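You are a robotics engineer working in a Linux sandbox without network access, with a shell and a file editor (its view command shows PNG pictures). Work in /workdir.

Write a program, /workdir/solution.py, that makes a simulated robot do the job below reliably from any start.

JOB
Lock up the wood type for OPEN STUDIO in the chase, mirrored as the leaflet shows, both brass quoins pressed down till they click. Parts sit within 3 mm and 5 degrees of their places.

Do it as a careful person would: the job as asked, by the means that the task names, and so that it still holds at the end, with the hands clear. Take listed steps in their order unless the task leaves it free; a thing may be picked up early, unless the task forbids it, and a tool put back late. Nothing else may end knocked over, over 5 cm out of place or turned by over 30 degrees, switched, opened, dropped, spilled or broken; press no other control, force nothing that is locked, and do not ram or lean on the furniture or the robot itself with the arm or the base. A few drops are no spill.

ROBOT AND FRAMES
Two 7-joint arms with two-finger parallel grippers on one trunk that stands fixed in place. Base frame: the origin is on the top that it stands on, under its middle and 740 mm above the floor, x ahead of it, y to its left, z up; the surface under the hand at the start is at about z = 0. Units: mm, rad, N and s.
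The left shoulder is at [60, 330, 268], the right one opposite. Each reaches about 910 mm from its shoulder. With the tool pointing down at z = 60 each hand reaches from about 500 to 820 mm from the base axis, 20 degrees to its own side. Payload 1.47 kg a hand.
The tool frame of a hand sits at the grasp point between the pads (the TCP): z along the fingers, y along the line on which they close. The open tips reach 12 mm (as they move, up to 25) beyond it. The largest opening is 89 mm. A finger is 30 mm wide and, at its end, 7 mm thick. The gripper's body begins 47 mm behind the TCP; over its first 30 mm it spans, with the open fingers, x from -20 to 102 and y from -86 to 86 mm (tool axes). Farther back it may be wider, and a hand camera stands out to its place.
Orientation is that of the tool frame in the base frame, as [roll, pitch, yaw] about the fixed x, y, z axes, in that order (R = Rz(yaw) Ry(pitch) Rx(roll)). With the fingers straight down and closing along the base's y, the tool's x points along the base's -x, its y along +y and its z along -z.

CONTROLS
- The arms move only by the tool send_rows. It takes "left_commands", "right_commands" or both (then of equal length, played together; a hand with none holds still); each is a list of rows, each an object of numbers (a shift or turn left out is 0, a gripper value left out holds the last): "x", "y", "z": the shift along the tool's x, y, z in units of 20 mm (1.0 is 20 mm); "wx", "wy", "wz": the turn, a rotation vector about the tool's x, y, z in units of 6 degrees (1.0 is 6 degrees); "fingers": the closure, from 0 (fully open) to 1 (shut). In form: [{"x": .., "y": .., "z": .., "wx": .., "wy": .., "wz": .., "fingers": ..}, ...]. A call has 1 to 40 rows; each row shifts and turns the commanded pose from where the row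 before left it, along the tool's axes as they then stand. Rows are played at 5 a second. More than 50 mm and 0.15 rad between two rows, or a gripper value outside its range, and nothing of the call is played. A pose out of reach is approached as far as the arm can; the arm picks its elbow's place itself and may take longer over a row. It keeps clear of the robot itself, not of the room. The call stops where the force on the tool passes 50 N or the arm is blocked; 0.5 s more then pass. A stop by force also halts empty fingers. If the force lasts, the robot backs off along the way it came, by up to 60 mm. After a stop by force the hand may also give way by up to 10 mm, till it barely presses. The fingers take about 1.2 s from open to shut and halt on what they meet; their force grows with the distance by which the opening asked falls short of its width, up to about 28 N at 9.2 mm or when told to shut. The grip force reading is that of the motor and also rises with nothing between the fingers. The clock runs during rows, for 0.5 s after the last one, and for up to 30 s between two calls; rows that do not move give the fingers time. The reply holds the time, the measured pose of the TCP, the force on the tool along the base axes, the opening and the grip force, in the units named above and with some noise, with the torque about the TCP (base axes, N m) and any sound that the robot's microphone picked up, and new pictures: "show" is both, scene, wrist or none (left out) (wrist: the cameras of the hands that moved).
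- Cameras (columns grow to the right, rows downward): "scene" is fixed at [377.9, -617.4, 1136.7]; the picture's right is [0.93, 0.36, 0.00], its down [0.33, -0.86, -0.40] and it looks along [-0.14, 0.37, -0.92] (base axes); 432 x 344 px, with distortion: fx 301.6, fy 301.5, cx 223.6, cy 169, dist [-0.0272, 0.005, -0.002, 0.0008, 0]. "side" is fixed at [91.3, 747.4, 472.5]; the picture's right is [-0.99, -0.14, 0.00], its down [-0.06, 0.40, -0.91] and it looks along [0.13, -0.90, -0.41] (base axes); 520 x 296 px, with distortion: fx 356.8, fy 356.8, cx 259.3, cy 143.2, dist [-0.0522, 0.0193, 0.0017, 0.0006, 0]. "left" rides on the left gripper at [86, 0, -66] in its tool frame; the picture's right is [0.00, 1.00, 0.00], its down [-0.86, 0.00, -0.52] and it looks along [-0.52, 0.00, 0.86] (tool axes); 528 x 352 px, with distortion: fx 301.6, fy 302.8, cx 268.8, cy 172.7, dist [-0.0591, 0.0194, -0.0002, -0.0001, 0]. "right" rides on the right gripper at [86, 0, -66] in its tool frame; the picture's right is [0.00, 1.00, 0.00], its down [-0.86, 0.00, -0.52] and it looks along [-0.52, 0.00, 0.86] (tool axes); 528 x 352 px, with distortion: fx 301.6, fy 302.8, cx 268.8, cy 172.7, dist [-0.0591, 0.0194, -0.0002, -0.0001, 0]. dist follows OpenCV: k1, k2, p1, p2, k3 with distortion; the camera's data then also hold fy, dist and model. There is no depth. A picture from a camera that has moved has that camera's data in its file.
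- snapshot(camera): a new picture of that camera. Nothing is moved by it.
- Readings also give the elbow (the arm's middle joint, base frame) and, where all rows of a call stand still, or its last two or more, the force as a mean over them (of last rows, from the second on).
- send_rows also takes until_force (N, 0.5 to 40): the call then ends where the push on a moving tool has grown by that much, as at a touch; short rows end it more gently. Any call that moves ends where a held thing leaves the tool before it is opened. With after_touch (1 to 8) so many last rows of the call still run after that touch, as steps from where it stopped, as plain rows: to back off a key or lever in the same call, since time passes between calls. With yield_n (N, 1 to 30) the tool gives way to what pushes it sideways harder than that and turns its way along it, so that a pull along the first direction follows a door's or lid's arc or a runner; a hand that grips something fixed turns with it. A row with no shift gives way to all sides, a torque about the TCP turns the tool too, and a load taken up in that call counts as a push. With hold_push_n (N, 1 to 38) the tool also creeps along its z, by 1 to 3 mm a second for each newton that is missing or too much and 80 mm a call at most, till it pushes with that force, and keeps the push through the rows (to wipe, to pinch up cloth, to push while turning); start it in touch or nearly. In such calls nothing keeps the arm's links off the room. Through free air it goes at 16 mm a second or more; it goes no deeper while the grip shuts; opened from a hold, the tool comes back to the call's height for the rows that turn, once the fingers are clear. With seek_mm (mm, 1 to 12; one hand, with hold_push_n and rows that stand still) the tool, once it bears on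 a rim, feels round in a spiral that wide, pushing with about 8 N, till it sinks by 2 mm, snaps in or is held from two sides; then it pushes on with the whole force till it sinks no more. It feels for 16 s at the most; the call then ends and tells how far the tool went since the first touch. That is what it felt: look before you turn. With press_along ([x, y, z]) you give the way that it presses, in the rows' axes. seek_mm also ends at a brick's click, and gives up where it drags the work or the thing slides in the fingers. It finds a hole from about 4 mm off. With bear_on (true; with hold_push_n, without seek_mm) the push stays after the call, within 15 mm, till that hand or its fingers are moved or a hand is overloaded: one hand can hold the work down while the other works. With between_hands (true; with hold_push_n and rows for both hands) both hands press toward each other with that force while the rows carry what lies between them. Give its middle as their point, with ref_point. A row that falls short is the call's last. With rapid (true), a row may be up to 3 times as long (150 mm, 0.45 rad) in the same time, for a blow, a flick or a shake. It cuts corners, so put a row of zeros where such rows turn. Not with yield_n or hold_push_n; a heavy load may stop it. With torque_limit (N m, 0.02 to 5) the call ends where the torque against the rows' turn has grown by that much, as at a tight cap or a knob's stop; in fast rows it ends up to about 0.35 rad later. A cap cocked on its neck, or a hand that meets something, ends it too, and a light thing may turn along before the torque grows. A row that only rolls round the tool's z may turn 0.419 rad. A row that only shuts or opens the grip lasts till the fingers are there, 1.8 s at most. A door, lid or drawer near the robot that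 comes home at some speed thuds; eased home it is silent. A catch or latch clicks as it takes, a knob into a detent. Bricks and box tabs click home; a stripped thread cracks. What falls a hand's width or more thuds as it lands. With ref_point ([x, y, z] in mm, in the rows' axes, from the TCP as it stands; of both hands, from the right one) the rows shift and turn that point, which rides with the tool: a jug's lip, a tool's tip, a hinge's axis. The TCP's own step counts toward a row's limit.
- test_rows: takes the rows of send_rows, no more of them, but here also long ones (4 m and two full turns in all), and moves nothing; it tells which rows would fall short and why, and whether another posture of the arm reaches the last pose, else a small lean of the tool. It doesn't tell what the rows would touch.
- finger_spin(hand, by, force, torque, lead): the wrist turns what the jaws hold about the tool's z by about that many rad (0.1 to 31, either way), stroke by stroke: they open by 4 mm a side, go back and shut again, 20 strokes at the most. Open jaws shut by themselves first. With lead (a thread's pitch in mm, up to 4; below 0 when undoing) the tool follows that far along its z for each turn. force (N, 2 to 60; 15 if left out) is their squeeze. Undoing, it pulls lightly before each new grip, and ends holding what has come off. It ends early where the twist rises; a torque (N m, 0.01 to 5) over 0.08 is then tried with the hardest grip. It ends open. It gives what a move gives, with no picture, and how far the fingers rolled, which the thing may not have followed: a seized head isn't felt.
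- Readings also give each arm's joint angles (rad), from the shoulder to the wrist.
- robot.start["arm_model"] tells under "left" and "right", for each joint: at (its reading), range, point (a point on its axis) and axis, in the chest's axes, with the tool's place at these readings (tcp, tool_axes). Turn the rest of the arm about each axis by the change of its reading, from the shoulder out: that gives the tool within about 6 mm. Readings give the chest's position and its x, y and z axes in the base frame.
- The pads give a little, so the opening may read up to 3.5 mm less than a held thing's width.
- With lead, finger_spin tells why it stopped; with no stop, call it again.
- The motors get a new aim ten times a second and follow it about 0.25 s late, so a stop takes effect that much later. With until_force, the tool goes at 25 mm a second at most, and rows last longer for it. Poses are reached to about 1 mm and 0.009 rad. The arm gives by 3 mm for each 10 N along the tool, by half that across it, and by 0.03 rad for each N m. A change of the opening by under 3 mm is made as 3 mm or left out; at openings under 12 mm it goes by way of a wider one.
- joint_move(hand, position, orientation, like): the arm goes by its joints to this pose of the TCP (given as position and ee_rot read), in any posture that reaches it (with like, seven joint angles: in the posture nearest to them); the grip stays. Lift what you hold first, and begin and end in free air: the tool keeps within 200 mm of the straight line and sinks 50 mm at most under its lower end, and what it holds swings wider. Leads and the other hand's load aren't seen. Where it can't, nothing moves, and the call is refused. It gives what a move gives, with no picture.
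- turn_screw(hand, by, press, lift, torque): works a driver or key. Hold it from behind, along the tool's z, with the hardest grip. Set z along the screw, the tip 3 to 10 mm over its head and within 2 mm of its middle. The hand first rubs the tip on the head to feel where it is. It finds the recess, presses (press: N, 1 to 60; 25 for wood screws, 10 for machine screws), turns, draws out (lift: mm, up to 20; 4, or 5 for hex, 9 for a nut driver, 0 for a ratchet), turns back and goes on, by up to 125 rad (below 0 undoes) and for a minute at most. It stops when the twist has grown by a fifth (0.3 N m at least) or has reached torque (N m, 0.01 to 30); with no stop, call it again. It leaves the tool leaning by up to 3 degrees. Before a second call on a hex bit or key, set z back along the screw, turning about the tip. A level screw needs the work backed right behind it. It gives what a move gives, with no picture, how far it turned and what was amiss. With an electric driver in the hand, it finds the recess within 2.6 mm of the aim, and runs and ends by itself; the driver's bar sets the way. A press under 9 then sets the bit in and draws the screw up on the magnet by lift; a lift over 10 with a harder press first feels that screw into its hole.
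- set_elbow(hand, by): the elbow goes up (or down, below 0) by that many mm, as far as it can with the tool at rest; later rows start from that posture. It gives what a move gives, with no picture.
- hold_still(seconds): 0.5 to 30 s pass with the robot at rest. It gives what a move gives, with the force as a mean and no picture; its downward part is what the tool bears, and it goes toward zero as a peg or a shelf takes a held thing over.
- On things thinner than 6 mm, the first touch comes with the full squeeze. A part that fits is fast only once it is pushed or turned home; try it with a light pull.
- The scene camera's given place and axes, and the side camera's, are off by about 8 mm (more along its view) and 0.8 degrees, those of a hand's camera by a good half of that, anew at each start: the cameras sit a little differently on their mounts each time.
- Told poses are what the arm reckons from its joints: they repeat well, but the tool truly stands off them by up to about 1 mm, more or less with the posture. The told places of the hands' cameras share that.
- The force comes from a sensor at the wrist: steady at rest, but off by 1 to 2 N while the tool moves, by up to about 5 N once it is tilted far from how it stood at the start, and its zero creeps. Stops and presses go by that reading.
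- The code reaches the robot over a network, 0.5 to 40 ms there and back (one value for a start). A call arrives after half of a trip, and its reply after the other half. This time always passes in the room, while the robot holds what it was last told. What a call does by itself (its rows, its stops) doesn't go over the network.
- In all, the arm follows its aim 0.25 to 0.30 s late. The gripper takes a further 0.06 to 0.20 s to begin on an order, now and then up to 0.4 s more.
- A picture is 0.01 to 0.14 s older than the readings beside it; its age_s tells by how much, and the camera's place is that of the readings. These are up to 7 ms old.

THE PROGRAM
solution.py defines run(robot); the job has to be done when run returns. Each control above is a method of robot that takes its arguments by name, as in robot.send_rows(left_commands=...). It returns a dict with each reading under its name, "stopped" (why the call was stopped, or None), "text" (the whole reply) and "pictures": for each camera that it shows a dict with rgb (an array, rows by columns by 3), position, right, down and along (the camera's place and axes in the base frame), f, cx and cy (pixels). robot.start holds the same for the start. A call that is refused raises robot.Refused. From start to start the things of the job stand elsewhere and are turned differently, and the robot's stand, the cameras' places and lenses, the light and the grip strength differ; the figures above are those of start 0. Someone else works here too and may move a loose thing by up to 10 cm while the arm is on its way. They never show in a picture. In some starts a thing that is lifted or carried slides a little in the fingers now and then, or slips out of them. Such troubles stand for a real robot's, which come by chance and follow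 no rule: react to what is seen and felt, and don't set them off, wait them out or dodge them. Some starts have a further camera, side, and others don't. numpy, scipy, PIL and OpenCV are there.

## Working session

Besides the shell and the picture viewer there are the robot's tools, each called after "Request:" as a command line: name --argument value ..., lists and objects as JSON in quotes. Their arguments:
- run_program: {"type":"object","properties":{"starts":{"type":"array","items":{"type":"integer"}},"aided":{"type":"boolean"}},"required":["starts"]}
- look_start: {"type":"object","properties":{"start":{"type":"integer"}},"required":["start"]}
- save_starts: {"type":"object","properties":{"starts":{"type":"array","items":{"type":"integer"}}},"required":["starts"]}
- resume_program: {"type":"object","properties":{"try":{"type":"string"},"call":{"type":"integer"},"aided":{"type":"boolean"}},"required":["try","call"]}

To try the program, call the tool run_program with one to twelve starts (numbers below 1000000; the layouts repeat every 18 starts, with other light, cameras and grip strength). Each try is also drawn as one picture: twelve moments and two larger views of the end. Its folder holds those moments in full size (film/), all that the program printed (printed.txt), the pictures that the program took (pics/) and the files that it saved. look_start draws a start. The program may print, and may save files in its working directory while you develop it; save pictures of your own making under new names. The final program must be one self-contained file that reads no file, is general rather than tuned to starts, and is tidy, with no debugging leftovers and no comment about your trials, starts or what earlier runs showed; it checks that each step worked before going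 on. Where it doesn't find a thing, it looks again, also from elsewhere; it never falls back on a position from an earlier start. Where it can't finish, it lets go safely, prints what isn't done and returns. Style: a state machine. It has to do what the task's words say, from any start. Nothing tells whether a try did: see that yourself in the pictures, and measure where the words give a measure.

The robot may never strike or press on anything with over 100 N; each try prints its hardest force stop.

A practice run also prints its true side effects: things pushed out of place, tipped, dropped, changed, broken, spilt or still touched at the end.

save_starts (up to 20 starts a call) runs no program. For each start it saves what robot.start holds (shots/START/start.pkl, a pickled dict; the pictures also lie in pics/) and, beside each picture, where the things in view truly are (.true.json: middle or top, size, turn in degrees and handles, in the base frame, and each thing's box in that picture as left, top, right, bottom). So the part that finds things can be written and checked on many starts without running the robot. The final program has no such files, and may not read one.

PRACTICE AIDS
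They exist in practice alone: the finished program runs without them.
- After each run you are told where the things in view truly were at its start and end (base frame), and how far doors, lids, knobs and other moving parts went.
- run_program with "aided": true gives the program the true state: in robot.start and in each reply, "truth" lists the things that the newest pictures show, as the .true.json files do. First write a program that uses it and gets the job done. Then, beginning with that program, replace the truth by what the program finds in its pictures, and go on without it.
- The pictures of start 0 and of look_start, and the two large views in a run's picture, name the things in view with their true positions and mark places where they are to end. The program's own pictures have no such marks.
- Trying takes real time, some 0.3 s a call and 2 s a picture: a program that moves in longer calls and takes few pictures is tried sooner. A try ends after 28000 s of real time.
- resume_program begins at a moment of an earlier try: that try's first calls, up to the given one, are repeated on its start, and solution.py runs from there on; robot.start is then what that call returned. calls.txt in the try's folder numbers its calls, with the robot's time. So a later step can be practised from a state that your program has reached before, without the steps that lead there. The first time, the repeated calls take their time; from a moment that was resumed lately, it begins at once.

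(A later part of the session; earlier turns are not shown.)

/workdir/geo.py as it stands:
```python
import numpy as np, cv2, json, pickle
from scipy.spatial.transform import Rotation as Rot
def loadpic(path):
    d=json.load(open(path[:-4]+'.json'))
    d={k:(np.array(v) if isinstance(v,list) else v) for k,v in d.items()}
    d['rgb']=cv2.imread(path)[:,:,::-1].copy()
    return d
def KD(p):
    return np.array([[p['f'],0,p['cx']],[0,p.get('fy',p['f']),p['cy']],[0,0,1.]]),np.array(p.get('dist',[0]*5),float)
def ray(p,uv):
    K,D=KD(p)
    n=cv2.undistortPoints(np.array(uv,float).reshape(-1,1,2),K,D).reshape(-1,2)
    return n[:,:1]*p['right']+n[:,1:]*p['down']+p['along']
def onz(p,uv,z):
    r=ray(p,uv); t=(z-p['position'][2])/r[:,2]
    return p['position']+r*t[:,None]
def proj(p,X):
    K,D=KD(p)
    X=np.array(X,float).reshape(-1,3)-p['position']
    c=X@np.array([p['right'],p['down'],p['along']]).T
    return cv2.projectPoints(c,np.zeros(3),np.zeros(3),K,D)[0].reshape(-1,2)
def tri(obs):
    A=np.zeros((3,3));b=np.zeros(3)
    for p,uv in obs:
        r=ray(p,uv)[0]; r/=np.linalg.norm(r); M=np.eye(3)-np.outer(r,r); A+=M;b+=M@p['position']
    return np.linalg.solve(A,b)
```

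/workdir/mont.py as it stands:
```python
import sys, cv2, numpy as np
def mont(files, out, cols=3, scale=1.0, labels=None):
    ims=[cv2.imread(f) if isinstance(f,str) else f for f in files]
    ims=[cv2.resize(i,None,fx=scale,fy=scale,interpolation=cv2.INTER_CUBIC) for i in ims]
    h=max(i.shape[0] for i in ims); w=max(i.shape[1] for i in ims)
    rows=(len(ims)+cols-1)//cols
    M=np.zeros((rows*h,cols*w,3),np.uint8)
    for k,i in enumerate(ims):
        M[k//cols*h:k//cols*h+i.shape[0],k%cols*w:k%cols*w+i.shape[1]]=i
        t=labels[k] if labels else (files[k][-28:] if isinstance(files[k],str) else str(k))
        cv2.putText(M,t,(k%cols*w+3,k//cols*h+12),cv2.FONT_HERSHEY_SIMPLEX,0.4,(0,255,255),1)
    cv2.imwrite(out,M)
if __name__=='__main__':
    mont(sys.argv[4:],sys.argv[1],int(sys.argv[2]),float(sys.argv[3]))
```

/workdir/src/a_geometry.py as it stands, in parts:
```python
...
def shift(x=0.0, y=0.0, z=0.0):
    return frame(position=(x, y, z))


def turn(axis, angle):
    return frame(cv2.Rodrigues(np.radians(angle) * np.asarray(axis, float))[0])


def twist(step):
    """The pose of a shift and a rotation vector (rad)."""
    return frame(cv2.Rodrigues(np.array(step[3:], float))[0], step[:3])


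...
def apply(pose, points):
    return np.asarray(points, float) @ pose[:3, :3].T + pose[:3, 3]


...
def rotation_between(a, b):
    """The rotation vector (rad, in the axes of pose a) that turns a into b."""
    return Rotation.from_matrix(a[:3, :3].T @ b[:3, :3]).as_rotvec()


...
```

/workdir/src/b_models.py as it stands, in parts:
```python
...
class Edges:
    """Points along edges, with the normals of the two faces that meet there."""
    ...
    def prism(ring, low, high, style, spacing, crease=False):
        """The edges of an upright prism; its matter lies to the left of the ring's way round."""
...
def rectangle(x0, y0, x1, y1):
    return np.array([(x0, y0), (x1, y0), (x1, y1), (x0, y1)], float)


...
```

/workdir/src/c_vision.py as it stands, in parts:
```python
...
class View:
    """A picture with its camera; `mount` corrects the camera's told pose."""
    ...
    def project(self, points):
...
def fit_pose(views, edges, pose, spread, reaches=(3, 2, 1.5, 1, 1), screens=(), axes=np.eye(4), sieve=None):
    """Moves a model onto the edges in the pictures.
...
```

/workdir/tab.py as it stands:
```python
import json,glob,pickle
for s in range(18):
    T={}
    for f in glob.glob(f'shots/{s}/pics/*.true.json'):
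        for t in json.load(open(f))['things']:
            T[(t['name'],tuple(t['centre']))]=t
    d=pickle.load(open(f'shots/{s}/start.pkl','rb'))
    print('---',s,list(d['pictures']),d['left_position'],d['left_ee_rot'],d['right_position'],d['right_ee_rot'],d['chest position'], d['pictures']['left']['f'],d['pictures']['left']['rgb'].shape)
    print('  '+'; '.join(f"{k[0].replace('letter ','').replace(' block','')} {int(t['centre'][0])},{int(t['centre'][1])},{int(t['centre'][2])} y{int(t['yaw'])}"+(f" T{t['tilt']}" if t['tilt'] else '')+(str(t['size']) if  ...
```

View /workdir/start0/pics/000_scene.png

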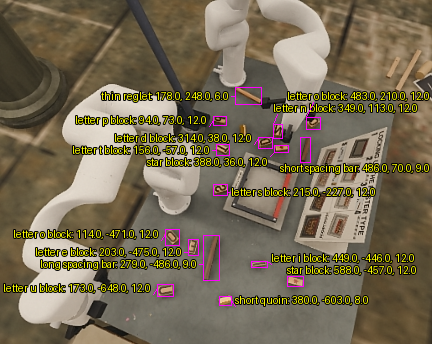

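```bash
cd /workdir && python3 tab.py; cat t3.py; ls runs/003_start0/pics runs/004_start0/pics runs/006_start0/pics; cat shots/0/pics/000_scene.true.json | head -c 2500
```

```text
--- 0 ['scene', 'right', 'left', 'side'] [387.7, -52.1, 313.8] [-3.14, 0.0, -3.141] [67.4, -730.3, 291.2] [-3.141, -0.002, 3.14] [-0.1, -0.2, 268.0] 301.6 (352, 528, 3)
  d 314,38,12 y-50[29.0, 50.0, 23.0]; e 203,-475,12 y10[25.0, 50.0, 23.0]; i 449,-446,12 y-60[13.0, 50.0, 23.0]; n 349,113,12 y5[32.0, 50.0, 23.0]; o 114,-471,12 y-114[30.0, 50.0, 23.0]; o 483,210,12 y146[30.0, 50.0, 23.0]; p 94,73,12 y96[27.0, 50.0, 23.0]; s 215,-227,12 y127[28.0, 50.0, 23.0]; t 156,-57,12 y-99[26.0, 50.0, 23.0]; u 173,-648,12 y-59[31.0, 50.0, 23.0]; long spacing bar 279,-486,9 y-82[158.0, 18.0, 18.0]; short quoin 380,-603,8 y-53 T90[16.0, 40.0, 22.0]; short spacing bar 486,70,9 y94[112.0, 18.0, 18.0]; star 388,36,12 y-61[22.0, 50.0, 23.0]; star 588,-457,12 y-83[22.0, 50.0, 23.0]; thin reglet 178,248,6 y-13 T90[158.0, 12.0, 18.0]
--- 1 ['scene', 'right', 'left', 'side'] [385.9, 66.6, 285.8] [3.141, 0.0, -3.141] [419.3, -401.0, 287.2] [3.139, 0.0, 3.141] [-0.1, 0.1, 267.9] 301.6 (352, 528, 3)
  d 252,282,12 y-53; e 154,-497,12 y-65; i 506,-233,12 y-49; n 360,313,12 y-71; o 395,379,12 y65; o 518,-318,12 y98; p 496,323,12 y177; s 237,-309,12 y-13; t 168,-10,12 y-71; u 367,-285,12 y149; long spacing bar 440,-340,9 y-88; short quoin 224,-241,8 y-129 T90[16.0, 40.0, 22.0]; short spacing bar 494,158,9 y-119; star 372,-474,12 y109; star 537,-133,12 y-47; thin reglet 247,412,6 y-174 T90
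--- 2 ['scene', 'right', 'left', 'side'] [347.1, 306.1, 351.3] [3.141, 0.0, 3.141] [454.0, -91.1, 276.4] [-3.142, 0.0, 3.14] [0.0, -0.1, 268.0] 301.6 (352, 528, 3)
  d 159,148,12 y66; e 261,-413,12 y78; i 240,-200,12 y-96; n 484,205,12 y-127; o 40,213,12 y-166; o 226,-131,12 y81; p 223,274,12 y-39; s 126,-130,12 y85; t 314,519,12 y-80; u 434,-214,12 y-178; long spacing bar 462,-107,9 y45; short quoin 352,-192,8 y20 T90[16.0, 40.0, 22.0]; short spacing bar 475,343,9 y86; star 150,499,12 y13; star 254,-287,12 y-120; thin reglet 346,428,6 y13 T90
--- 3 ['scene', 'right', 'left', 'side'] [389.4, -44.0, 316.3] [3.142, 0.0, -3.141] [382.8, -538.5, 307.7] [-3.142, 0.0, -3.142] [0.0, -0.1, 267.8] 301.6 (352, 528, 3)
  d 202,-181,12 y30; e 435,-449,12 y-76; i 229,-340,12 y4; n 542,-51,12 y-29; o 151,-446,12 y104; o 246,266,12 y-37; p 109,75,12 y125; s 248,-602,12 y138; t 113,-17,12 y71; u 319,-379,12 y-167; long spacing bar 571,-515,9 y-43; short quoin 390,-662,8 y112 T90[16.0, 40.0, 22.0]; short spacing bar 558,203,9 y-153; star 206,47,12 y128; star 502,-382,12 y-64; thin reglet 315,67,6 y72 T90
--- 4 ['scene', 'right', 'left', 'side'] [407.3, 219.9, 327.5] [-3.142, -0.002, -3.14] [378.9, -99.4, 328.9] [3.142, 0.0, 3.14] [-0.1, -0.2, 267.9] 301.6 (352, 528, 3)
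  d 412,264,12 y164; e 527,-137,12 y-128; i 521,-211,12 y1; n 102,190,12 y-164; o 408,353,12 y-173; o 517,-289,12 y-43; p 295,497,12 y142; s 228,-180,12 y144; t 373,498,12 y-172; u 299,-182,12 y-51; long spacing bar 102,-148,9 y-31; short quoin 400,-202,8 y38 T90; short spacing bar 594,347,9 y53; star 260,230,12 y-108; star 389,-332,12 y162; thin reglet 536,192,6 y103 T90
--- 5 ['scene', 'right', 'left', 'side'] [443.7, 274.4, 261.1] [3.141, 0.0, 3.141] [486.6, -105.3, 249.2] [3.14, -0.002, 3.14] [0.1, 0.2, 268.0] 301.6 (352, 528, 3)
  d 352,455,12 y-138; e 319,-168,12 y52; i 292,-335,12 y17; n 430,573,12 y159; o 177,503,12 y119; o 327,-57,12 y4; p 431,439,12 y89; s 534,-143,12 y104; t 200,174,12 y-74; u 173,40,12 y-147; long spacing bar 432,-96,9 y117; short quoin 494,-211,8 y-136 T90; short spacing bar 537,161,9 y63; star 128,223,12 y19; star 417,-306,12 y129; thin reglet 460,339,6 y144 T90
--- 6 ['scene', 'right', 'left', 'side'] [376.4, 483.8, 357.9] [3.141, 0.0, -3.141] [461.2, 40.1, 339.1] [3.141, 0.0, 3.141] [0.1, -0.2, 268.1] 301.6 (352, 528, 3)
  d 122,207,12 y-86; e 280,-238,12 y126; i 348,7,12 y-97; n 295,370,12 y-82; o 164,-214,12 y-107; o 558,511,12 y67; p 204,436,12 y-83; s 142,138,12 y-45; t 298,631,12 y20; u 271,-23,12 y-57; long spacing bar 105,-86,9 y172; short quoin 331,-138,8 y94 T90; short spacing bar 431,429,9 y107; star 191,372,12 y82; star 392,-178,12 y95; thin reglet 395,586,6 y-60 T90
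--- 7 ['scene', 'right', 'left', 'side'] [458.7, -61.8, 253.9] [-3.141, 0.0, -3.14] [381.2, -466.3, 305.2] [3.14, 0.0, 3.14] [0.1, -0.0, 268.0] 301.6 (352, 528, 3)
  d 450,13,12 y177; e 297,-404,12 y176; i 259,-456,12 y97; n 378,15,12 y-50; o 264,242,12 y15; o 381,-527,12 y-148; p 319,155,12 y6; s 218,-389,12 y94; t 234,23,12 y164; u 407,-382,12 y-172; long spacing bar 525,-430,9 y127; short quoin 73,-532,8 y14 T90; short spacing bar 552,-200,9 y99; star 199,-262,12 y79; star 431,158,12 y-35; thin reglet 424,275,6 y-21 T90
--- 8 ['scene', 'right', 'left', 'side'] [463.0, -21.3, 334.8] [-3.14, 0.0, -3.14] [405.0, -496.4, 310.1] [3.142, 0.0, -3.142] [-0.1, 0.0, 268.1] 301.6 (352, 528, 3)
  d 365,245,12 y18; e 322,-546,12 y43; i 193,-306,12 y139; n 316,156,12 y-133; o 375,-348,12 y-107; o 437,325,12 y18; p 517,-2,12 y-143; s 541,-298,12 y-68; t 470,249,12 y122; u 90,-507,12 y-149; long spacing bar 512,-423,9 y-66; short quoin 341,-450,8 y94 T90; short spacing bar 154,-72,9 y169; star 148,-431,12 y-76; star 153,50,12 y137; thin reglet 409,81,6 y95 T90
--- 9 ['scene', 'right', 'left', 'side'] [448.2, 114.8, 263.1] [3.142, 0.0, 3.141] [373.5, -272.2, 299.7] [3.14, 0.002, -3.14] [-0.2, -0.1, 268.1] 301.6 (352, 528, 3)
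  d 538,81,12 y83; e 379,-421,12 y76; i 277,-390,12 y141; n 140,229,12 y26; o 161,114,12 y-64; o 179,-446,12 y108; p 163,47,12 y51; s 378,-188,12 y121; t 293,218,12 y30; u 230,-283,12 y-136; long spacing bar 450,-284,9 y37; short quoin 286,-488,8 y4 T90; short spacing bar 502,324,9 y-169; star 162,-83,12 y179; star 277,295,12 y-150; thin reglet 494,179,6 y174 T90
--- 10 ['scene', 'right', 'left', 'side'] [372.0, 123.1, 337.4] [3.141, 0.0, 3.142] [351.0, -173.6, 356.5] [3.141, 0.0, -3.142] [-0.1, 0.1, 268.0] 301.6 (352, 528, 3)
  d 151,7,12 y178; e 454,-248,12 y-57; i 552,32,12 y5; n 300,387,12 y149; o 157,184,12 y39; o 194,-66,12 y-49; p 238,470,12 y-177; s 559,-102,12 y-117; t 313,212,12 y43; u 115,-197,12 y-50; long spacing bar 312,-158,9 y180; short quoin 300,-319,8 y-98 T90; short spacing bar 440,464,9 y-156; star 158,250,12 y-67; star 433,-398,12 y102; thin reglet 469,283,6 y122 T90
--- 11 ['scene', 'right', 'left', 'side'] [491.3, 35.1, 357.6] [3.141, 0.0, -3.141] [467.0, -437.0, 290.5] [-3.141, 0.0, -3.141] [-0.0, 0.1, 267.8] 301.6 (352, 528, 3)
  d 386,47,12 y134; e 451,-364,12 y-154; i 195,-628,12 y130; n 519,22,12 y131; o 269,99,12 y-33; o 407,-617,12 y-163; p 204,44,12 y-178; s 177,-99,12 y43; t 308,25,12 y50; u 317,-517,12 y23; long spacing bar 113,-506,9 y38; short quoin 401,-512,8 y-63 T90; short spacing bar 368,150,9 y-72; star 374,-442,12 y144; star 507,182,12 y-86; thin reglet 208,216,6 y146 T90
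--- 12 ['scene', 'right', 'left', 'side'] [469.3, 430.0, 326.3] [-3.14, 0.002, 3.135] [534.0, -69.9, 266.4] [-3.141, 0.0, 3.141] [0.1, -0.1, 267.9] 301.6 (352, 528, 3)
  d 263,345,12 y82; e 281,-46,12 y-127; i 398,-176,12 y54; n 153,402,12 y-35; o 312,539,12 y-10; o 523,-133,12 y-145; p 186,229,12 y-153; s 222,-194,12 y84; t 398,404,12 y-15; u 356,-356,12 y83; long spacing bar 500,-23,9 y-172; short quoin 194,-25,8 y128 T90; short spacing bar 483,368,9 y90; star 208,139,12 y168; star 546,454,12 y-102; thin reglet 515,207,6 y-80 T90
--- 13 ['scene', 'right', 'left', 'side'] [372.4, 484.7, 297.8] [3.142, 0.002, 3.14] [462.6, 8.9, 283.8] [3.142, 0.0, 3.141] [0.1, -0.0, 267.9] 301.6 (352, 528, 3)
  d 143,505,12 y172; e 106,95,12 y-89; i 412,-220,12 y128; n 447,376,12 y120; o 240,-309,12 y117; o 286,508,12 y-68; p 325,371,12 y158; s 502,-166,12 y144; t 447,313,12 y69; u 486,-18,12 y50; long spacing bar 377,-89,9 y-116; short quoin 133,-191,8 y-17 T90; short spacing bar 486,453,9 y-171; star 97,3,12 y-157; star 501,123,12 y-180; thin reglet 462,590,6 y-109 T90
--- 14 ['scene', 'right', 'left', 'side'] [436.9, 468.9, 248.3] [-3.142, 0.0, 3.142] [462.6, 4.7, 269.1] [3.142, 0.0, -3.142] [-0.1, -0.1, 268.1] 301.6 (352, 528, 3)
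  d 405,529,12 y47; e 106,-191,12 y-49; i 258,-292,12 y-85; n 180,250,12 y88; o 197,-211,12 y2; o 381,446,12 y37; p 202,186,12 y111; s 518,-39,12 y-68; t 156,545,12 y92; u 531,-111,12 y39; long spacing bar 512,-220,9 y-149; short quoin 168,-101,8 y-45 T90; short spacing bar 570,445,9 y-49; star 242,423,12 y146; star 400,-83,12 y73; thin reglet 522,294,6 y-103 T90
--- 15 ['scene', 'right', 'left', 'side'] [429.7, 172.0, 275.6] [-3.142, 0.0, 3.141] [418.7, -196.8, 277.2] [-3.142, 0.0, 3.142] [-0.0, -0.0, 268.0] 301.6 (352, 528, 3)
  d 468,317,12 y165; e 514,-211,12 y134; i 305,-162,12 y147; n 118,127,12 y-62; o 200,-257,12 y136; o 298,254,12 y-64; p 553,83,12 y147; s 529,-107,12 y-155; t 483,391,12 y153; u 481,-300,12 y-106; long spacing bar 180,-135,9 y-57; short quoin 266,-266,8 y103 T90; short spacing bar 214,333,9 y-89; star 204,66,12 y37; star 296,-464,12 y-157; thin reglet 549,283,6 y-81 T90
--- 16 ['scene', 'right', 'left', 'side'] [362.7, 528.3, 351.8] [3.142, 0.0, -3.142] [384.8, 70.8, 324.9] [-3.14, 0.0, 3.142] [-0.1, -0.0, 267.9] 301.6 (352, 528, 3)
  d 362,433,12 y56; e 548,-10,12 y-116; i 409,-62,12 y-150; n 326,674,12 y-174; o 115,-75,12 y-172; o 190,391,12 y-148; p 240,601,12 y144; s 539,250,12 y44; t 247,12,12 y-11; u 298,-193,12 y-121; long spacing bar 438,-161,9 y35; short quoin 331,11,8 y63 T90; short spacing bar 297,516,9 y87; star 190,290,12 y3; star 528,469,12 y72; thin reglet 471,629,6 y131 T90
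--- 17 ['scene', 'right', 'left', 'side'] [368.6, 131.7, 329.1] [-3.14, 0.0, 3.141] [399.1, -234.4, 297.9] [3.141, 0.002, -3.141] [-0.0, 0.0, 268.1] 301.6 (352, 528, 3)
  d 192,8,12 y-118; e 534,-221,12 y157; i 236,-431,12 y113; n 678,150,12 y48; o 525,-290,12 y2; o 525,254,12 y-124; p 280,236,12 y179; s 186,-265,12 y106; t 141,175,12 y-53; u 384,-337,12 y4; long spacing bar 435,-335,9 y-97; short quoin 259,-245,8 y136 T90; short spacing bar 492,149,9 y78; star 199,-356,12 y98; star 323,135,12 y158; thin reglet 438,459,6 y-37 T90
for f in ('a_geometry','b_models','c_vision'): exec(open(f'src/{f}.py').read())
import pickle
from mont import *
np.set_printoptions(precision=2,suppress=True,linewidth=170)
P=pickle.load(open('runs/006_start0/e4.pkl','rb'))
def fingers(T,w=88.8):
    return [Box.between((-18,s*(w/2-2),-60),(18,s*(w/2+16),14),T) for s in (1,-1)]
C0=shift(443.4,-266.9,20)@turn(Z,-90)
obs=[];ims=[]
for k,p in P.items():
    T=frame(p['tcp'][1],p['tcp'][0]); v=View(p,screens=fingers(T))
    C,s,n=fit_pose([v],CHASE_EDGES,C0,FREE,(8,6,4,3,2,1.5,1,1),screens=[b.placed(C0) for b in WALLS+LUGS])
    print(k,C[:3,3],np.degrees(rotation_between(C0,C)),s,n)
    e,o=v.visible_edges(CHASE_EDGES.placed(C),[b.placed(C) for b in WALLS+LUGS]);px,nm,off,st=v.find_edges(e,o,1.5)
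    im=cv2.resize(p['rgb'][:,:,::-1],None,fx=2,fy=2,interpolation=cv2.INTER_CUBIC)
    for a,b,c,d in zip(px,nm,off,st): cv2.line(im,tuple(np.int32(a*2+.5)),tuple(np.int32((a+b*c*10)*2+.5)),(0,255*float(d),255*(1-float(d))),1)
    ims.append(im)
    k=(st>.4)&(abs(off)<1.2)
    obs.append((v,T,e.placed(inverse(C)).only(k),nm[k],(px+nm*off[:,None])[k]))
mont([ims[i] for i in (0,2,3,5)],'v/a.png',2,.9)
def res(x,mode):
    M=twist(x[:6]);C=C0@twist([x[6],x[7],0,0,0,x[8]]);out=[]
    for i,(v,T,e,nm,px) in enumerate(obs):
        base=v.told if mode==0 else T@frame(Rotation.from_euler('xyz',[-31.13,0,90],degrees=True).as_matrix(),(86.5,0,-66.5))
        v.pose=shift(*x[14+3*i:17+3*i])@base@M
        q=(e.point-CHASE_MIDDLE)*(1+x[9]/WIDTH,1+x[10]/DEPTH,1+x[11]/14)+CHASE_MIDDLE
        side=np.where((abs(e.first[:,2])<.1)[:,None],e.first,e.second*(1,1,0))
        q=q+x[12]*side*(e.style==DARK)[:,None]+x[13]*side*(e.style==LIGHT)[:,None]
        out.append(((v.project(apply(C,q))-px)*nm).sum(1)/.5)
    out.append(x[14:]/.5); out.append([(x[9])/.3])
    return np.concatenate(out)
for mode in (0,1):
    r=least_squares(res,np.zeros(14+3*len(obs)),args=(mode,),loss='soft_l1',x_scale='jac');x=r.x
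    print(mode,r.cost,r.fun.std()*.5,'mount',x[:3],np.degrees(x[3:6]),'chase',x[6:8],np.degrees(x[8]),'dims',x[9:14]);print(x[14:].reshape(-1,3))
runs/003_start0/pics:
000_left.json
000_left.png
000_right.json
000_right.png
000_scene.json
000_scene.png
000_side.json
000_side.png
001_left.json
001_left.png
002_left.json
002_left.png
003_left.json
003_left.png
005_left.json
005_left.png
006_left.json
006_left.png
007_left.json
007_left.png
009_left.json
009_left.png
010_left.json
010_left.png
011_left.json
011_left.png
012_left.json
012_left.png
014_left.json
014_left.png
015_left.json
015_left.png
016_left.json
016_left.png
016_scene.json
016_scene.png

runs/004_start0/pics:
000_left.json
000_left.png
000_right.json
000_right.png
000_scene.json
000_scene.png
000_side.json
000_side.png
004_left.json
004_left.png
005_left.json
005_left.png
008_left.json
008_left.png
010_left.json
010_left.png
012_left.json
012_left.png
015_left.json
015_left.png
017_left.json
017_left.png
020_left.json
020_left.png
038_left.json
038_left.png
040_left.json
040_left.png
041_right.json
041_right.png
043_left.json
043_left.png
044_right.json
044_right.png
046_left.json
046_left.png
047_right.json
047_right.png
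049_left.json
049_left.png
050_right.json
050_right.png
052_left.json
052_left.png
053_right.json
053_right.png
055_right.json
055_right.png
056_right.json
056_right.png
058_right.json
058_right.png
059_right.json
059_right.png
061_right.json
061_right.png
064_left.json
064_left.png
067_left.json
067_left.png
068_left.json
068_left.png
070_left.json
070_left.png
072_left.json
072_left.png
073_left.json
073_left.png
075_left.json
075_left.png
076_left.json
076_left.png
078_left.json
078_left.png
079_left.json
079_left.png
080_left.json
080_left.png
081_left.json
081_left.png

runs/006_start0/pics:
000_left.json
000_left.png
000_right.json
000_right.png
000_scene.json
000_scene.png
000_side.json
000_side.png
118_left.json
118_left.png
119_left.json
119_left.png
121_left.json
121_left.png
122_left.json
122_left.png
124_left.json
124_left.png
125_left.json
125_left.png
{"time_s": 0.0, "things": [{"name": "star block", "centre": [388.0, 36.0, 12.0], "size": [22.0, 50.0, 23.0], "yaw": -61.0, "tilt": 0, "foot_top_z": [0.0, 23.0], "box": [274, 145, 288, 152]}, {"name": "letter o block", "centre": [114.0, -471.0, 12.0], "size": [30.0, 50.0, 23.0], "yaw": -114.0, "tilt": 0, "foot_top_z": [0.0, 23.0], "box": [165, 229, 179, 245]}, {"name": "letter p block", "centre": [94.0, 73.0, 12.0], "size": [27.0, 50.0, 23.0], "yaw": 96.0, "tilt": 0, "foot_top_z": [0.0, 23.0], "box": [213, 116, 226, 125]}, {"name": "letter e block", "centre": [203.0, -475.0, 12.0], "size": [25.0, 50.0, 23.0], "yaw": 10.0, "tilt": 0, "foot_top_z": [0.0, 23.0], "box": [188, 239, 198, 255]}, {"name": "letter n block", "centre": [349.0, 113.0, 12.0], "size": [32.0, 50.0, 23.0], "yaw": 5.0, "tilt": 0, "foot_top_z": [0.0, 23.0], "box": [273, 124, 282, 138]}, {"name": "star block", "centre": [588.0, -457.0, 12.0], "size":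 [22.0, 50.0, 23.0], "yaw": -83.0, "tilt": 0, "foot_top_z": [0.0, 23.0], "box": [287, 276, 303, 286]}, {"name": "letter s block", "centre": [215.0, -227.0, 12.0], "size": [28.0, 50.0, 23.0], "yaw": 127.0, "tilt": 0, "foot_top_z": [0.0, 23.0], "box": [213, 184, 227, 195]}, {"name": "letter t block", "centre": [156.0, -57.0, 12.0], "size": [26.0, 50.0, 23.0], "yaw": -99.0, "tilt": 0, "foot_top_z": [0.0, 23.0], "box": [216, 144, 229, 155]}, {"name": "letter u block", "centre": [173.0, -648.0, 12.0], "size": [31.0, 50.0, 23.0], "yaw": -59.0, "tilt": 0, "foot_top_z": [0.0, 23.0], "box": [157, 284, 173, 296]}, {"name": "letter d block", "centre": [314.0, 38.0, 12.0], "size": [29.0, 50.0, 23.0], "yaw": -50.0, "tilt": 0, "foot_top_z": [0.0, 23.0], "box": [258, 137, 272, 148]}, {"name": "letter i block", "centre": [449.0, -446.0, 12.0], "size": [13.0, 50.0, 23.0], "yaw": -60.0, "tilt": 0, "foot_top_z": [0.0, 23.0], "box": [251, 261, 267, 267]}, {"name": "letter o block", "centre": [483.0, 210.0, 12.0], "size": [30.0, 50.0, 23.0], "yaw": 146.0, "tilt": 0, "foot_top_z": [0.0, 23.0], "box": [306, 117, 320, 129]}, {"name": "thin reglet", "centre": [178.0, 248.0, 6.0], "size": [158.0, 12.0, 18.0], "yaw": -13.0, "tilt": 90, "foot_top_z": [0.0, 12.0], "box": [235, 87, 261, 104]}, {"name": "long spacing bar", "centre": [279.0, -486.0, 9.0], "size": [158.0, 18.0, 18.0], "yaw": -82.0, "tilt": 0, "foot_top_z": [0.0, 18.0], "box": [203, 235, 219, 280]}, {"name": "short spacing bar", "centre": [486.0, 70.0, 9.0], "size": [112.0, 18.0, 18.0], "yaw": 94.0, "tilt": 0, "fo
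```

```bash
cd /workdir && python3 mont.py v/a.png 3 1 runs/003_start0/pics/0{01,02,03,05,06,07,09,10,11,12,14,15}_left.png && python3 - <<'E'
import pickle
from mont import *
P=pickle.load(open('runs/004_start0/e2.pkl','rb'))
print(list(P))
ks=[k for k in P if k.endswith('_top')]
mont([P[k]['rgb'][:,:,::-1].copy() for k in ks],'v/b.png',4,.9,ks)
E
```

```text
['f_obl', 'f_open', 'f_0.2', 'f_0.4', 'f_0.6', 'f_0.8', 'f_1.0', 'f_side', 'star block0_top', 'p2_top', 'e3_top', 'n4_top', 'star block5_top', 't7_top', 'u8_top', 'd9_top', 'i10_top', 'o11_top', 'qright0', 'qright1', 'qright2', 'qright3', 'qright4', 'qright5', 'qleft0', 'qleft1', 'qleft2', 'qleft3', 'qleft4', 'qleft5', 'chase0', 'chase1', 'chase2', 'chase3', 'chase4', 'chase5']
```

View /workdir/v/a.png

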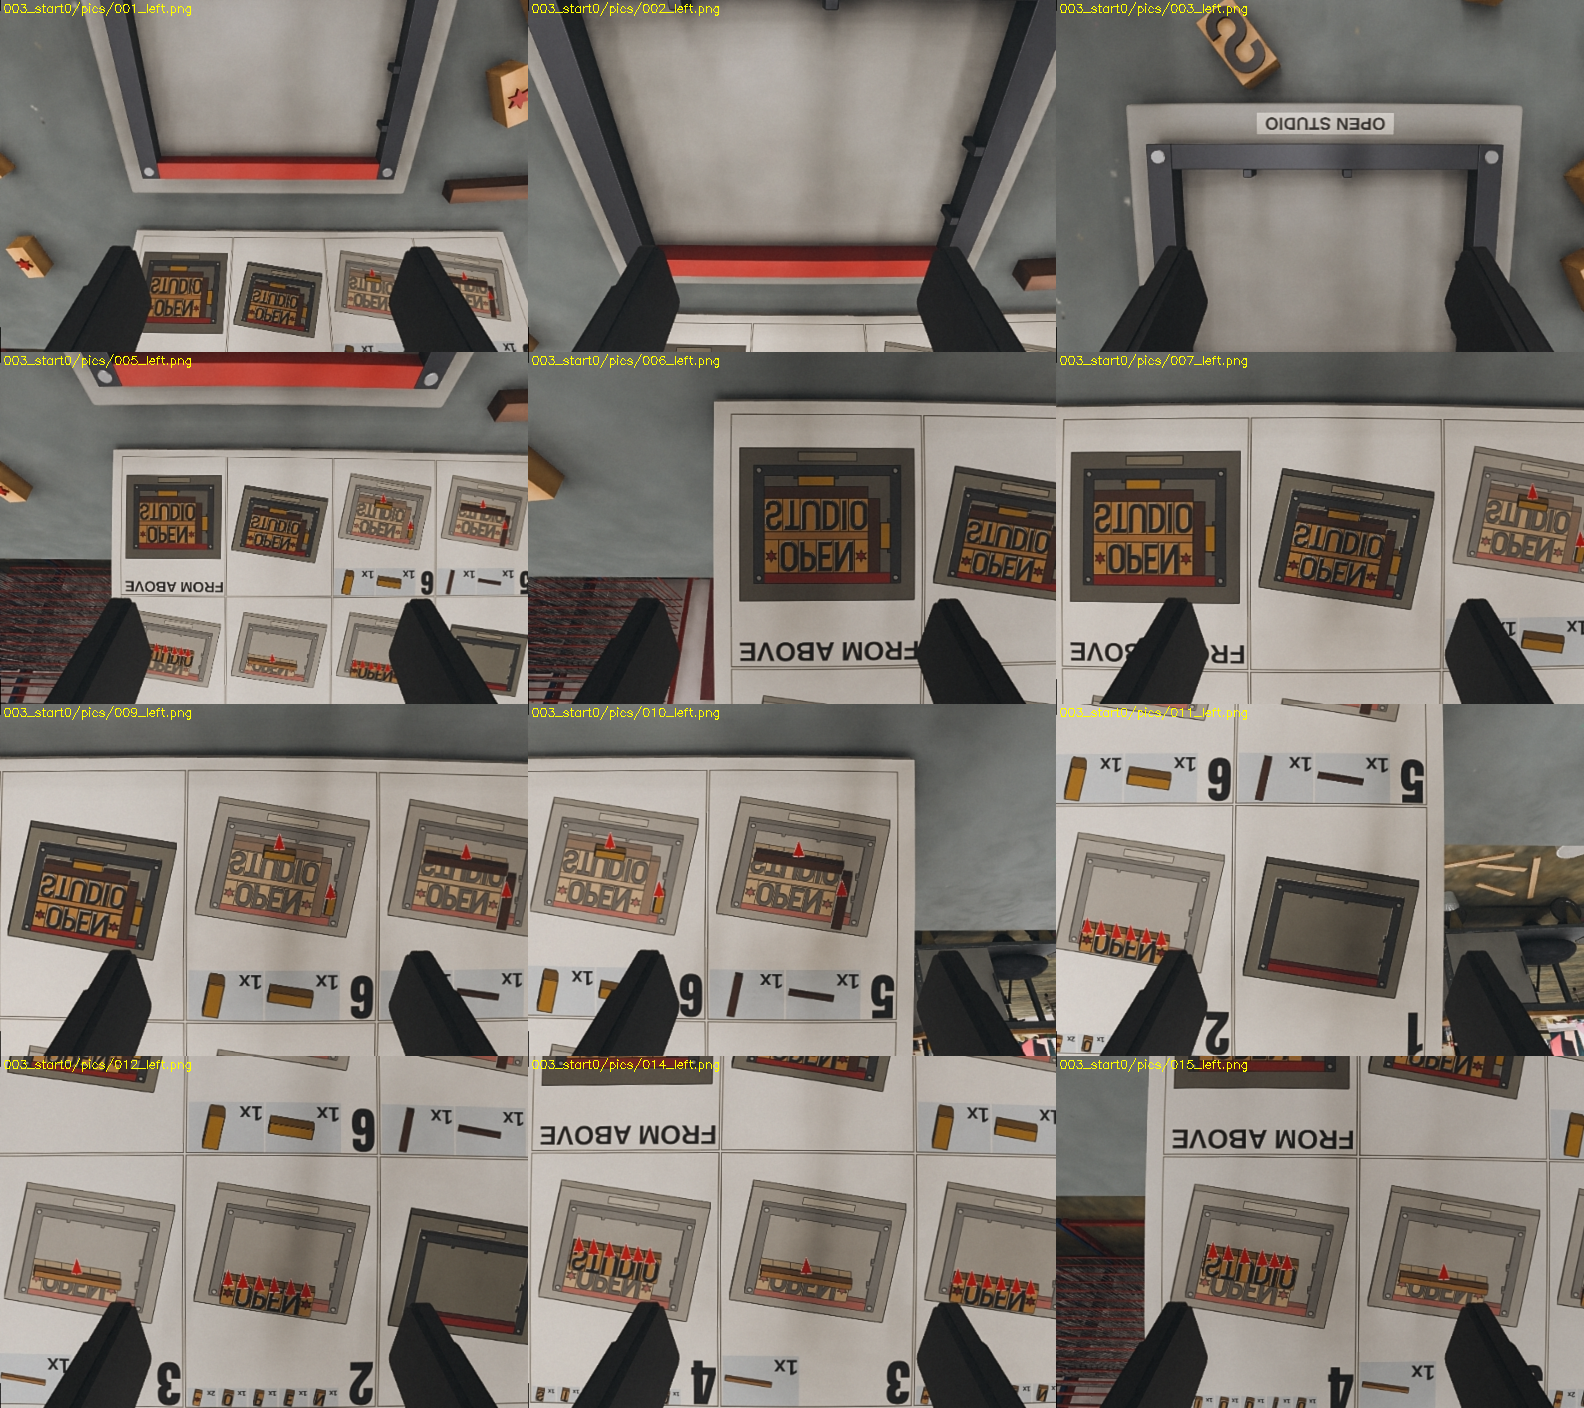

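View /workdir/v/b.png

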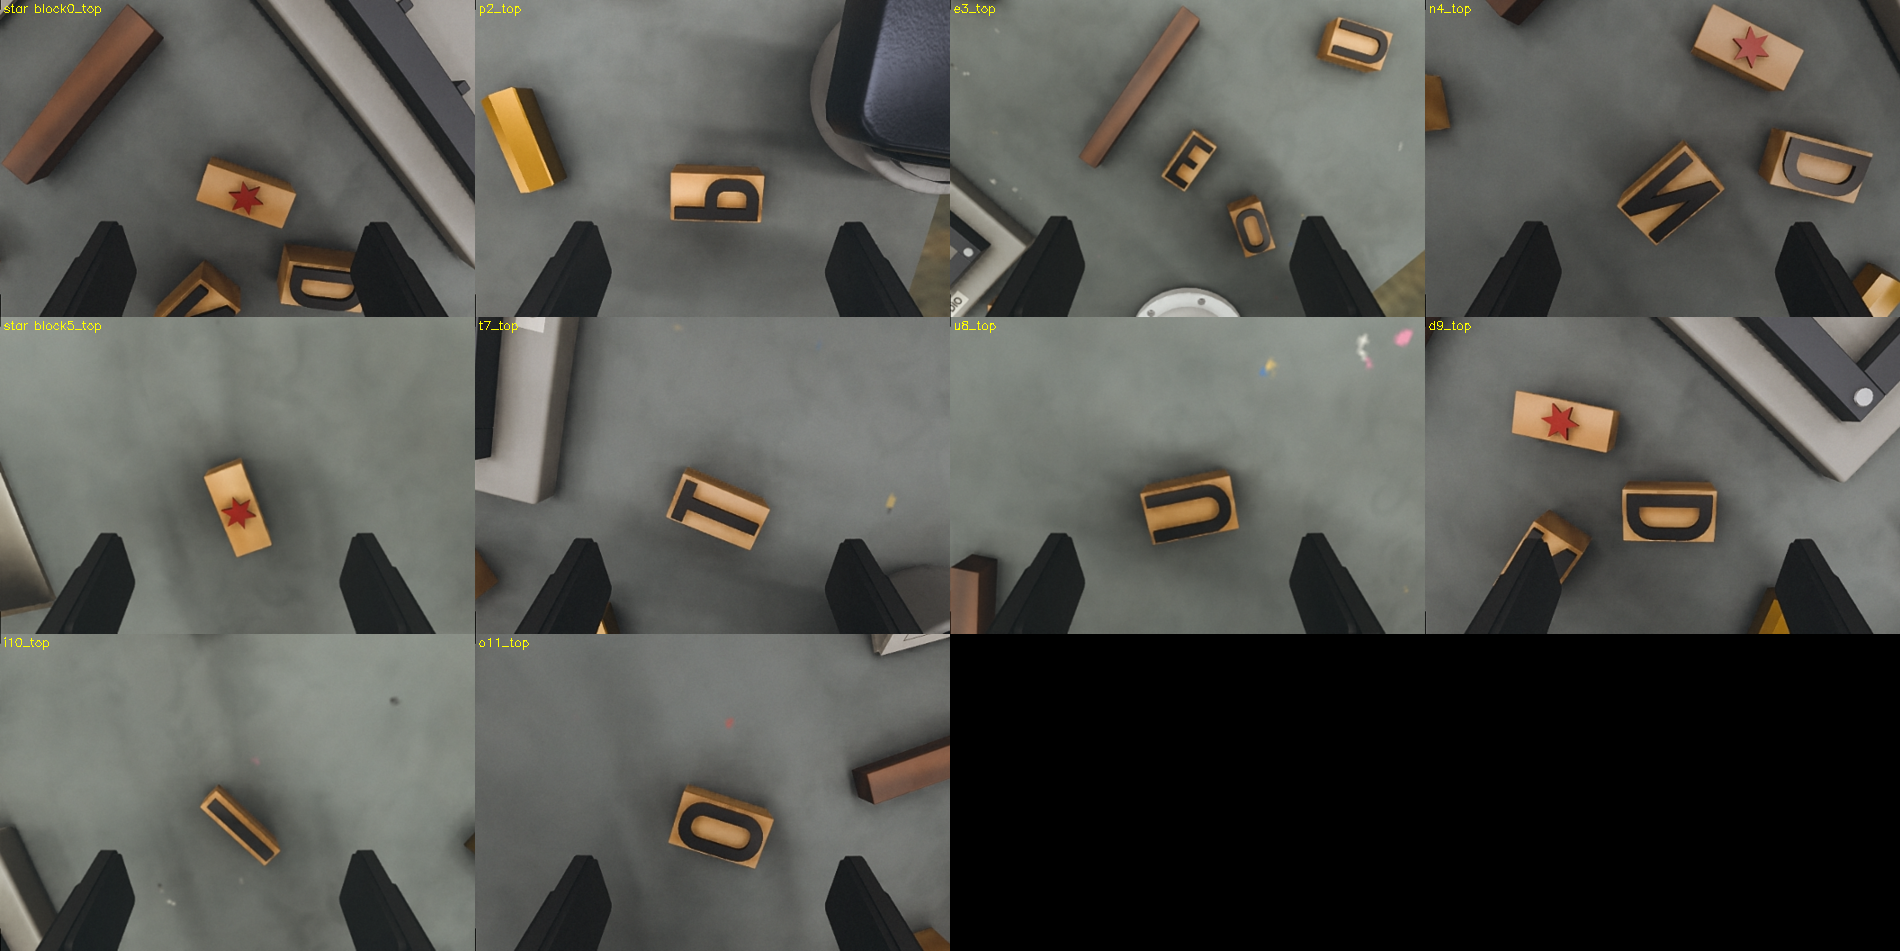

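```bash
cd /workdir && cat > t4.py <<'E'
for f in ('a_geometry','b_models','c_vision'): exec(open(f'src/{f}.py').read())
import pickle,json,glob
from mont import *
from geo import loadpic
np.set_printoptions(precision=2,suppress=True,linewidth=170)
P=pickle.load(open('runs/004_start0/e2.pkl','rb'))
P['s']=loadpic('runs/003_start0/pics/003_left.png')
Q=pickle.load(open('runs/006_start0/e4.pkl','rb'))
ML=twist(np.r_[-0.8,-3.5,7.7,np.radians([-.44,.16,-.18])])
L={'star block0_top':(388,36,-61,22),'p2_top':(94,73,96,27),'e3_top':(203,-475,10,25),'n4_top':(349,113,5,32),'star block5_top':(588,-457,-83,22),'t7_top':(156,-57,-99,26),'u8_top':(173,-648,-59,31),'d9_top':(314,38,-50,29),'i10_top':(449,-446,-60,13),'o11_top':(483,210,146,30),'s':(215,-227,127,28)}
ims=[]
for k,(x,y,yaw,w) in L.items():
    left=y>-300
    v=View(P[k],ML if left else np.eye(4))
    E=Edges.prism(rectangle(-w/2,-25,w/2,25),0,20,WOOD,2,True)
    T0=shift(x,y,0)@turn(Z,yaw)
    T,s,n=fit_pose([v],E,T0,np.array([30,30,1e-3 if left else 30,1e-5,1e-5,.5]),(10,8,6,4,3,2,1.5,1,1))
    print(k,T[:3,3]-T0[:3,3],np.degrees(rotation_between(T0,T)),s,n)
    S=10
    gx,gy=np.meshgrid((np.arange(40*S)+.5)/S-20,28-(np.arange(56*S)+.5)/S)
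    px=v.project(apply(T,np.stack([gx,gy,0*gx+23],-1))).astype(np.float32)
    im=cv2.remap(P[k]['rgb'][:,:,::-1].copy(),px[...,0],px[...,1],cv2.INTER_CUBIC)
    im=np.uint8(255*(im/255.)**.75)
    for a in range(-20,21,5):
        for b in range(-25,26,5): cv2.circle(im,((a+20)*S,(28-b)*S),1,(0,255,0) if a and b else (0,0,255),-1)
    cv2.rectangle(im,(int((20-w/2)*S),3*S),(int((20+w/2)*S),53*S),(255,255,0),1)
    ims.append(im)
mont(ims,'v/a.png',4,1,list(L))
E
python3 t4.py
```

```text
star block0_top [-1.34  0.1  -0.  ] [ 0.    0.   -0.37] 0.64130110793906 117
p2_top [-0.42 -0.35 -0.  ] [-0.   -0.   -0.49] 0.7861526190679742 123
e3_top [ 0.41  2.12 -0.78] [ 0.   -0.   -0.52] 0.9524719131069944 94
n4_top [-0.12 -1.44 -0.  ] [0.   0.   0.28] 0.7554633473021852 127
star block5_top [-1.79  0.41  0.79] [ 0.    0.   -1.09] 0.636298083352796 103
t7_top [-0.32 -0.44 -0.  ] [ 0.    0.   -0.18] 0.823442454827178 121
u8_top [0.85 0.28 1.95] [ 0.   -0.    0.26] 0.8410498064834546 127
d9_top [-1.08 -0.73 -0.  ] [ 0.    0.   -0.08] 0.7835616125047976 123
i10_top [-1.73  0.4   0.08] [ 0.    0.   -0.67] 0.8789305673509645 107
o11_top [-0.24 -1.2  -0.  ] [-0.   -0.    0.05] 0.848280394743543 125
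s [-1.57 -1.11 -0.  ] [ 0.   -0.    0.06] 0.9240112795988558 105
```

View /workdir/v/a.png

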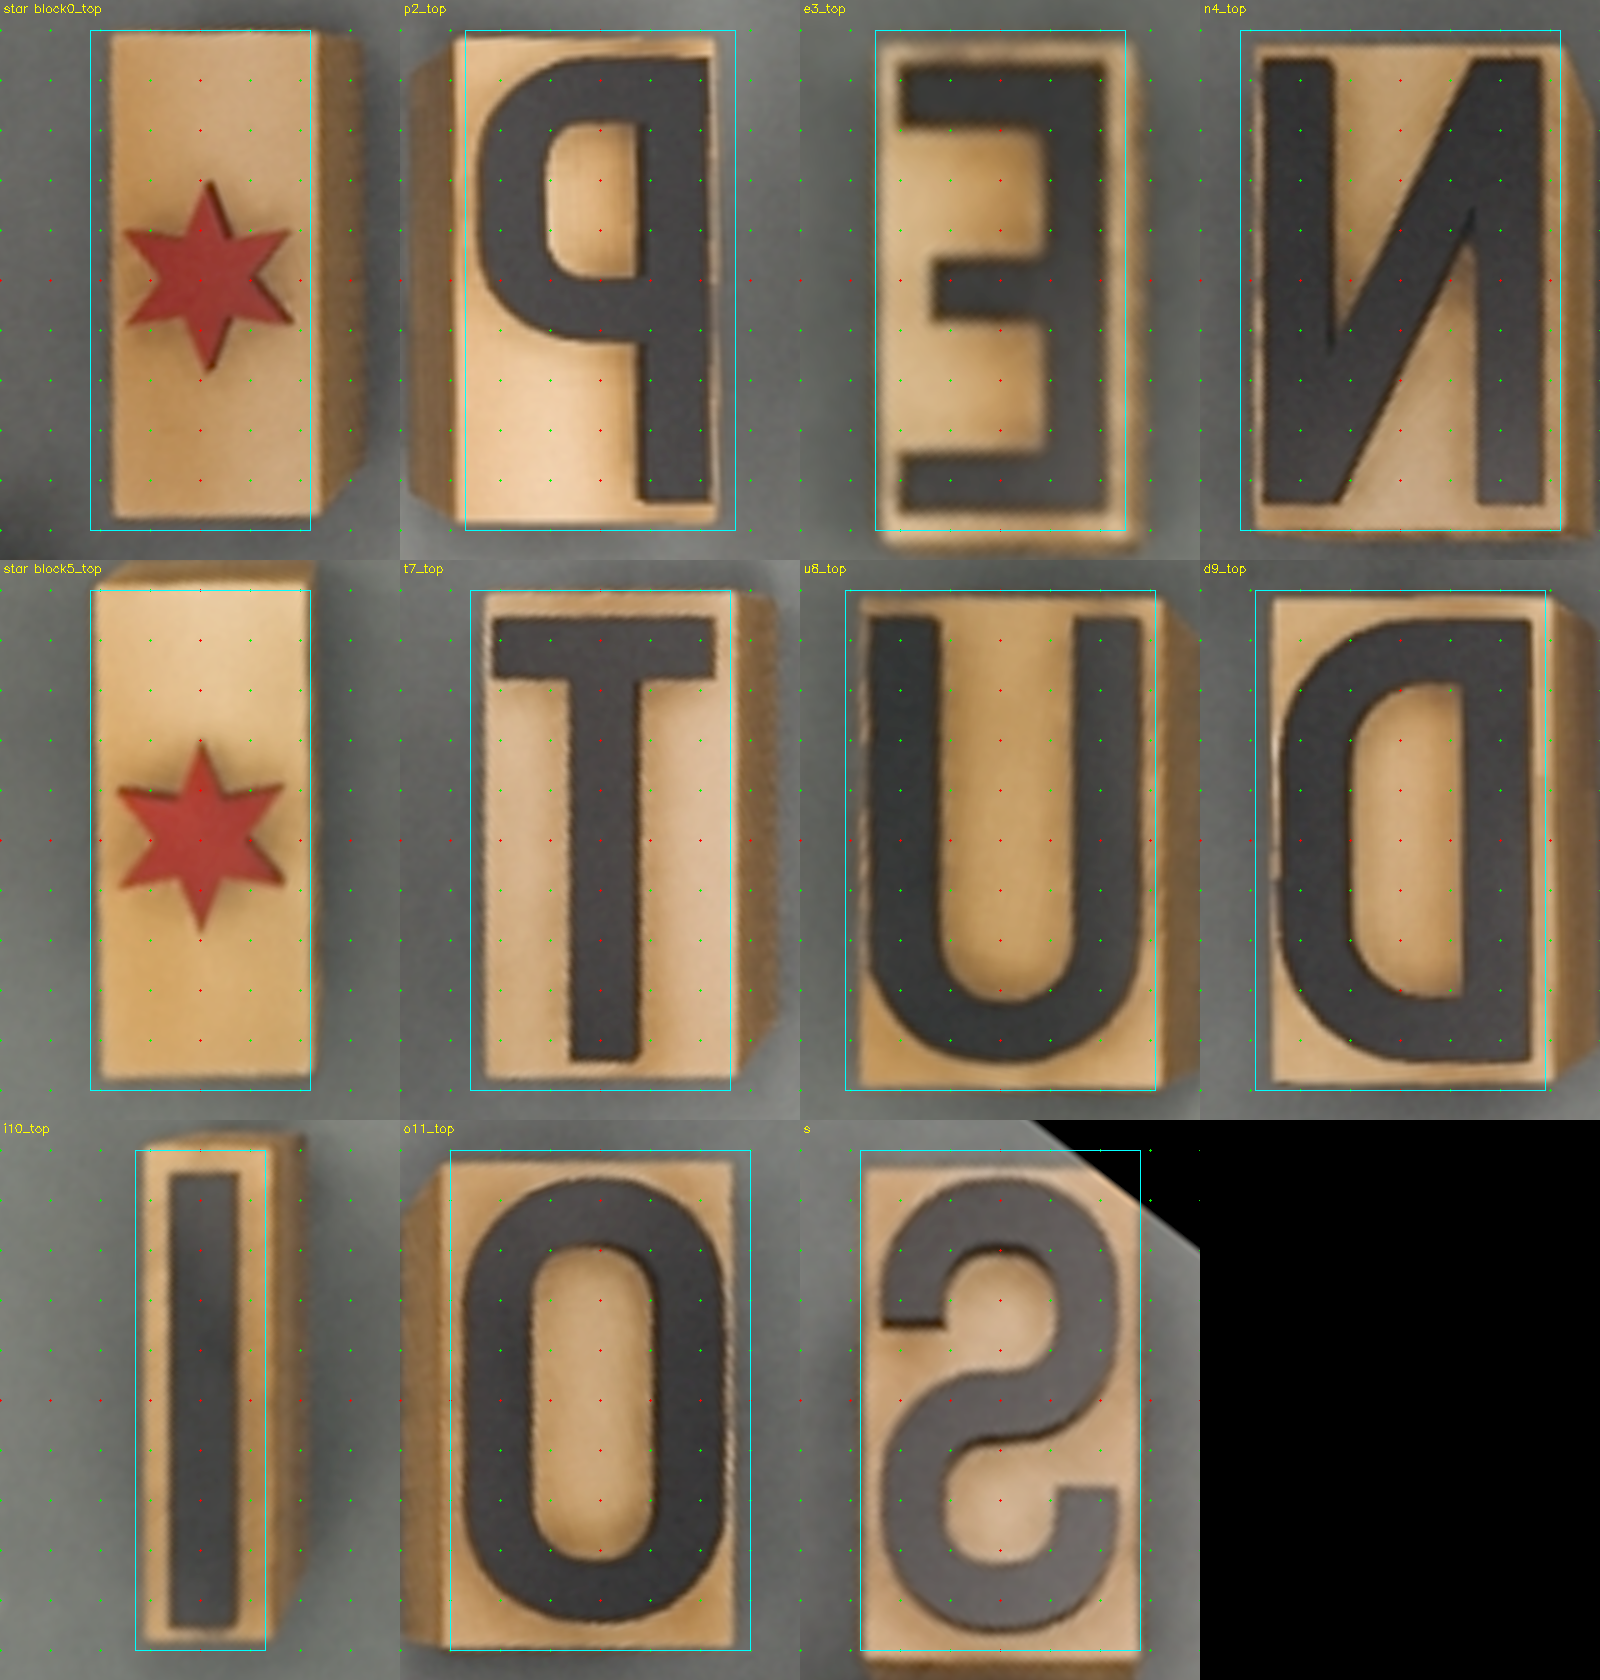

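```bash
cd /workdir && python3 - <<'E'
import pickle
from mont import *
ims=[pickle.load(open(f'shots/{s}/start.pkl','rb'))['pictures']['scene']['rgb'][:,:,::-1].copy() for s in range(1,17)]
mont(ims,'v/a.png',4,1,[str(s) for s in range(1,17)])
P=pickle.load(open('runs/004_start0/e2.pkl','rb'))
ks=[k for k in P if k.startswith('q')]
mont([P[k]['rgb'][100:290,150:390,::-1].copy() for k in ks],'v/b.png',4,1.6,ks)
E
```

```text
(no output)
```

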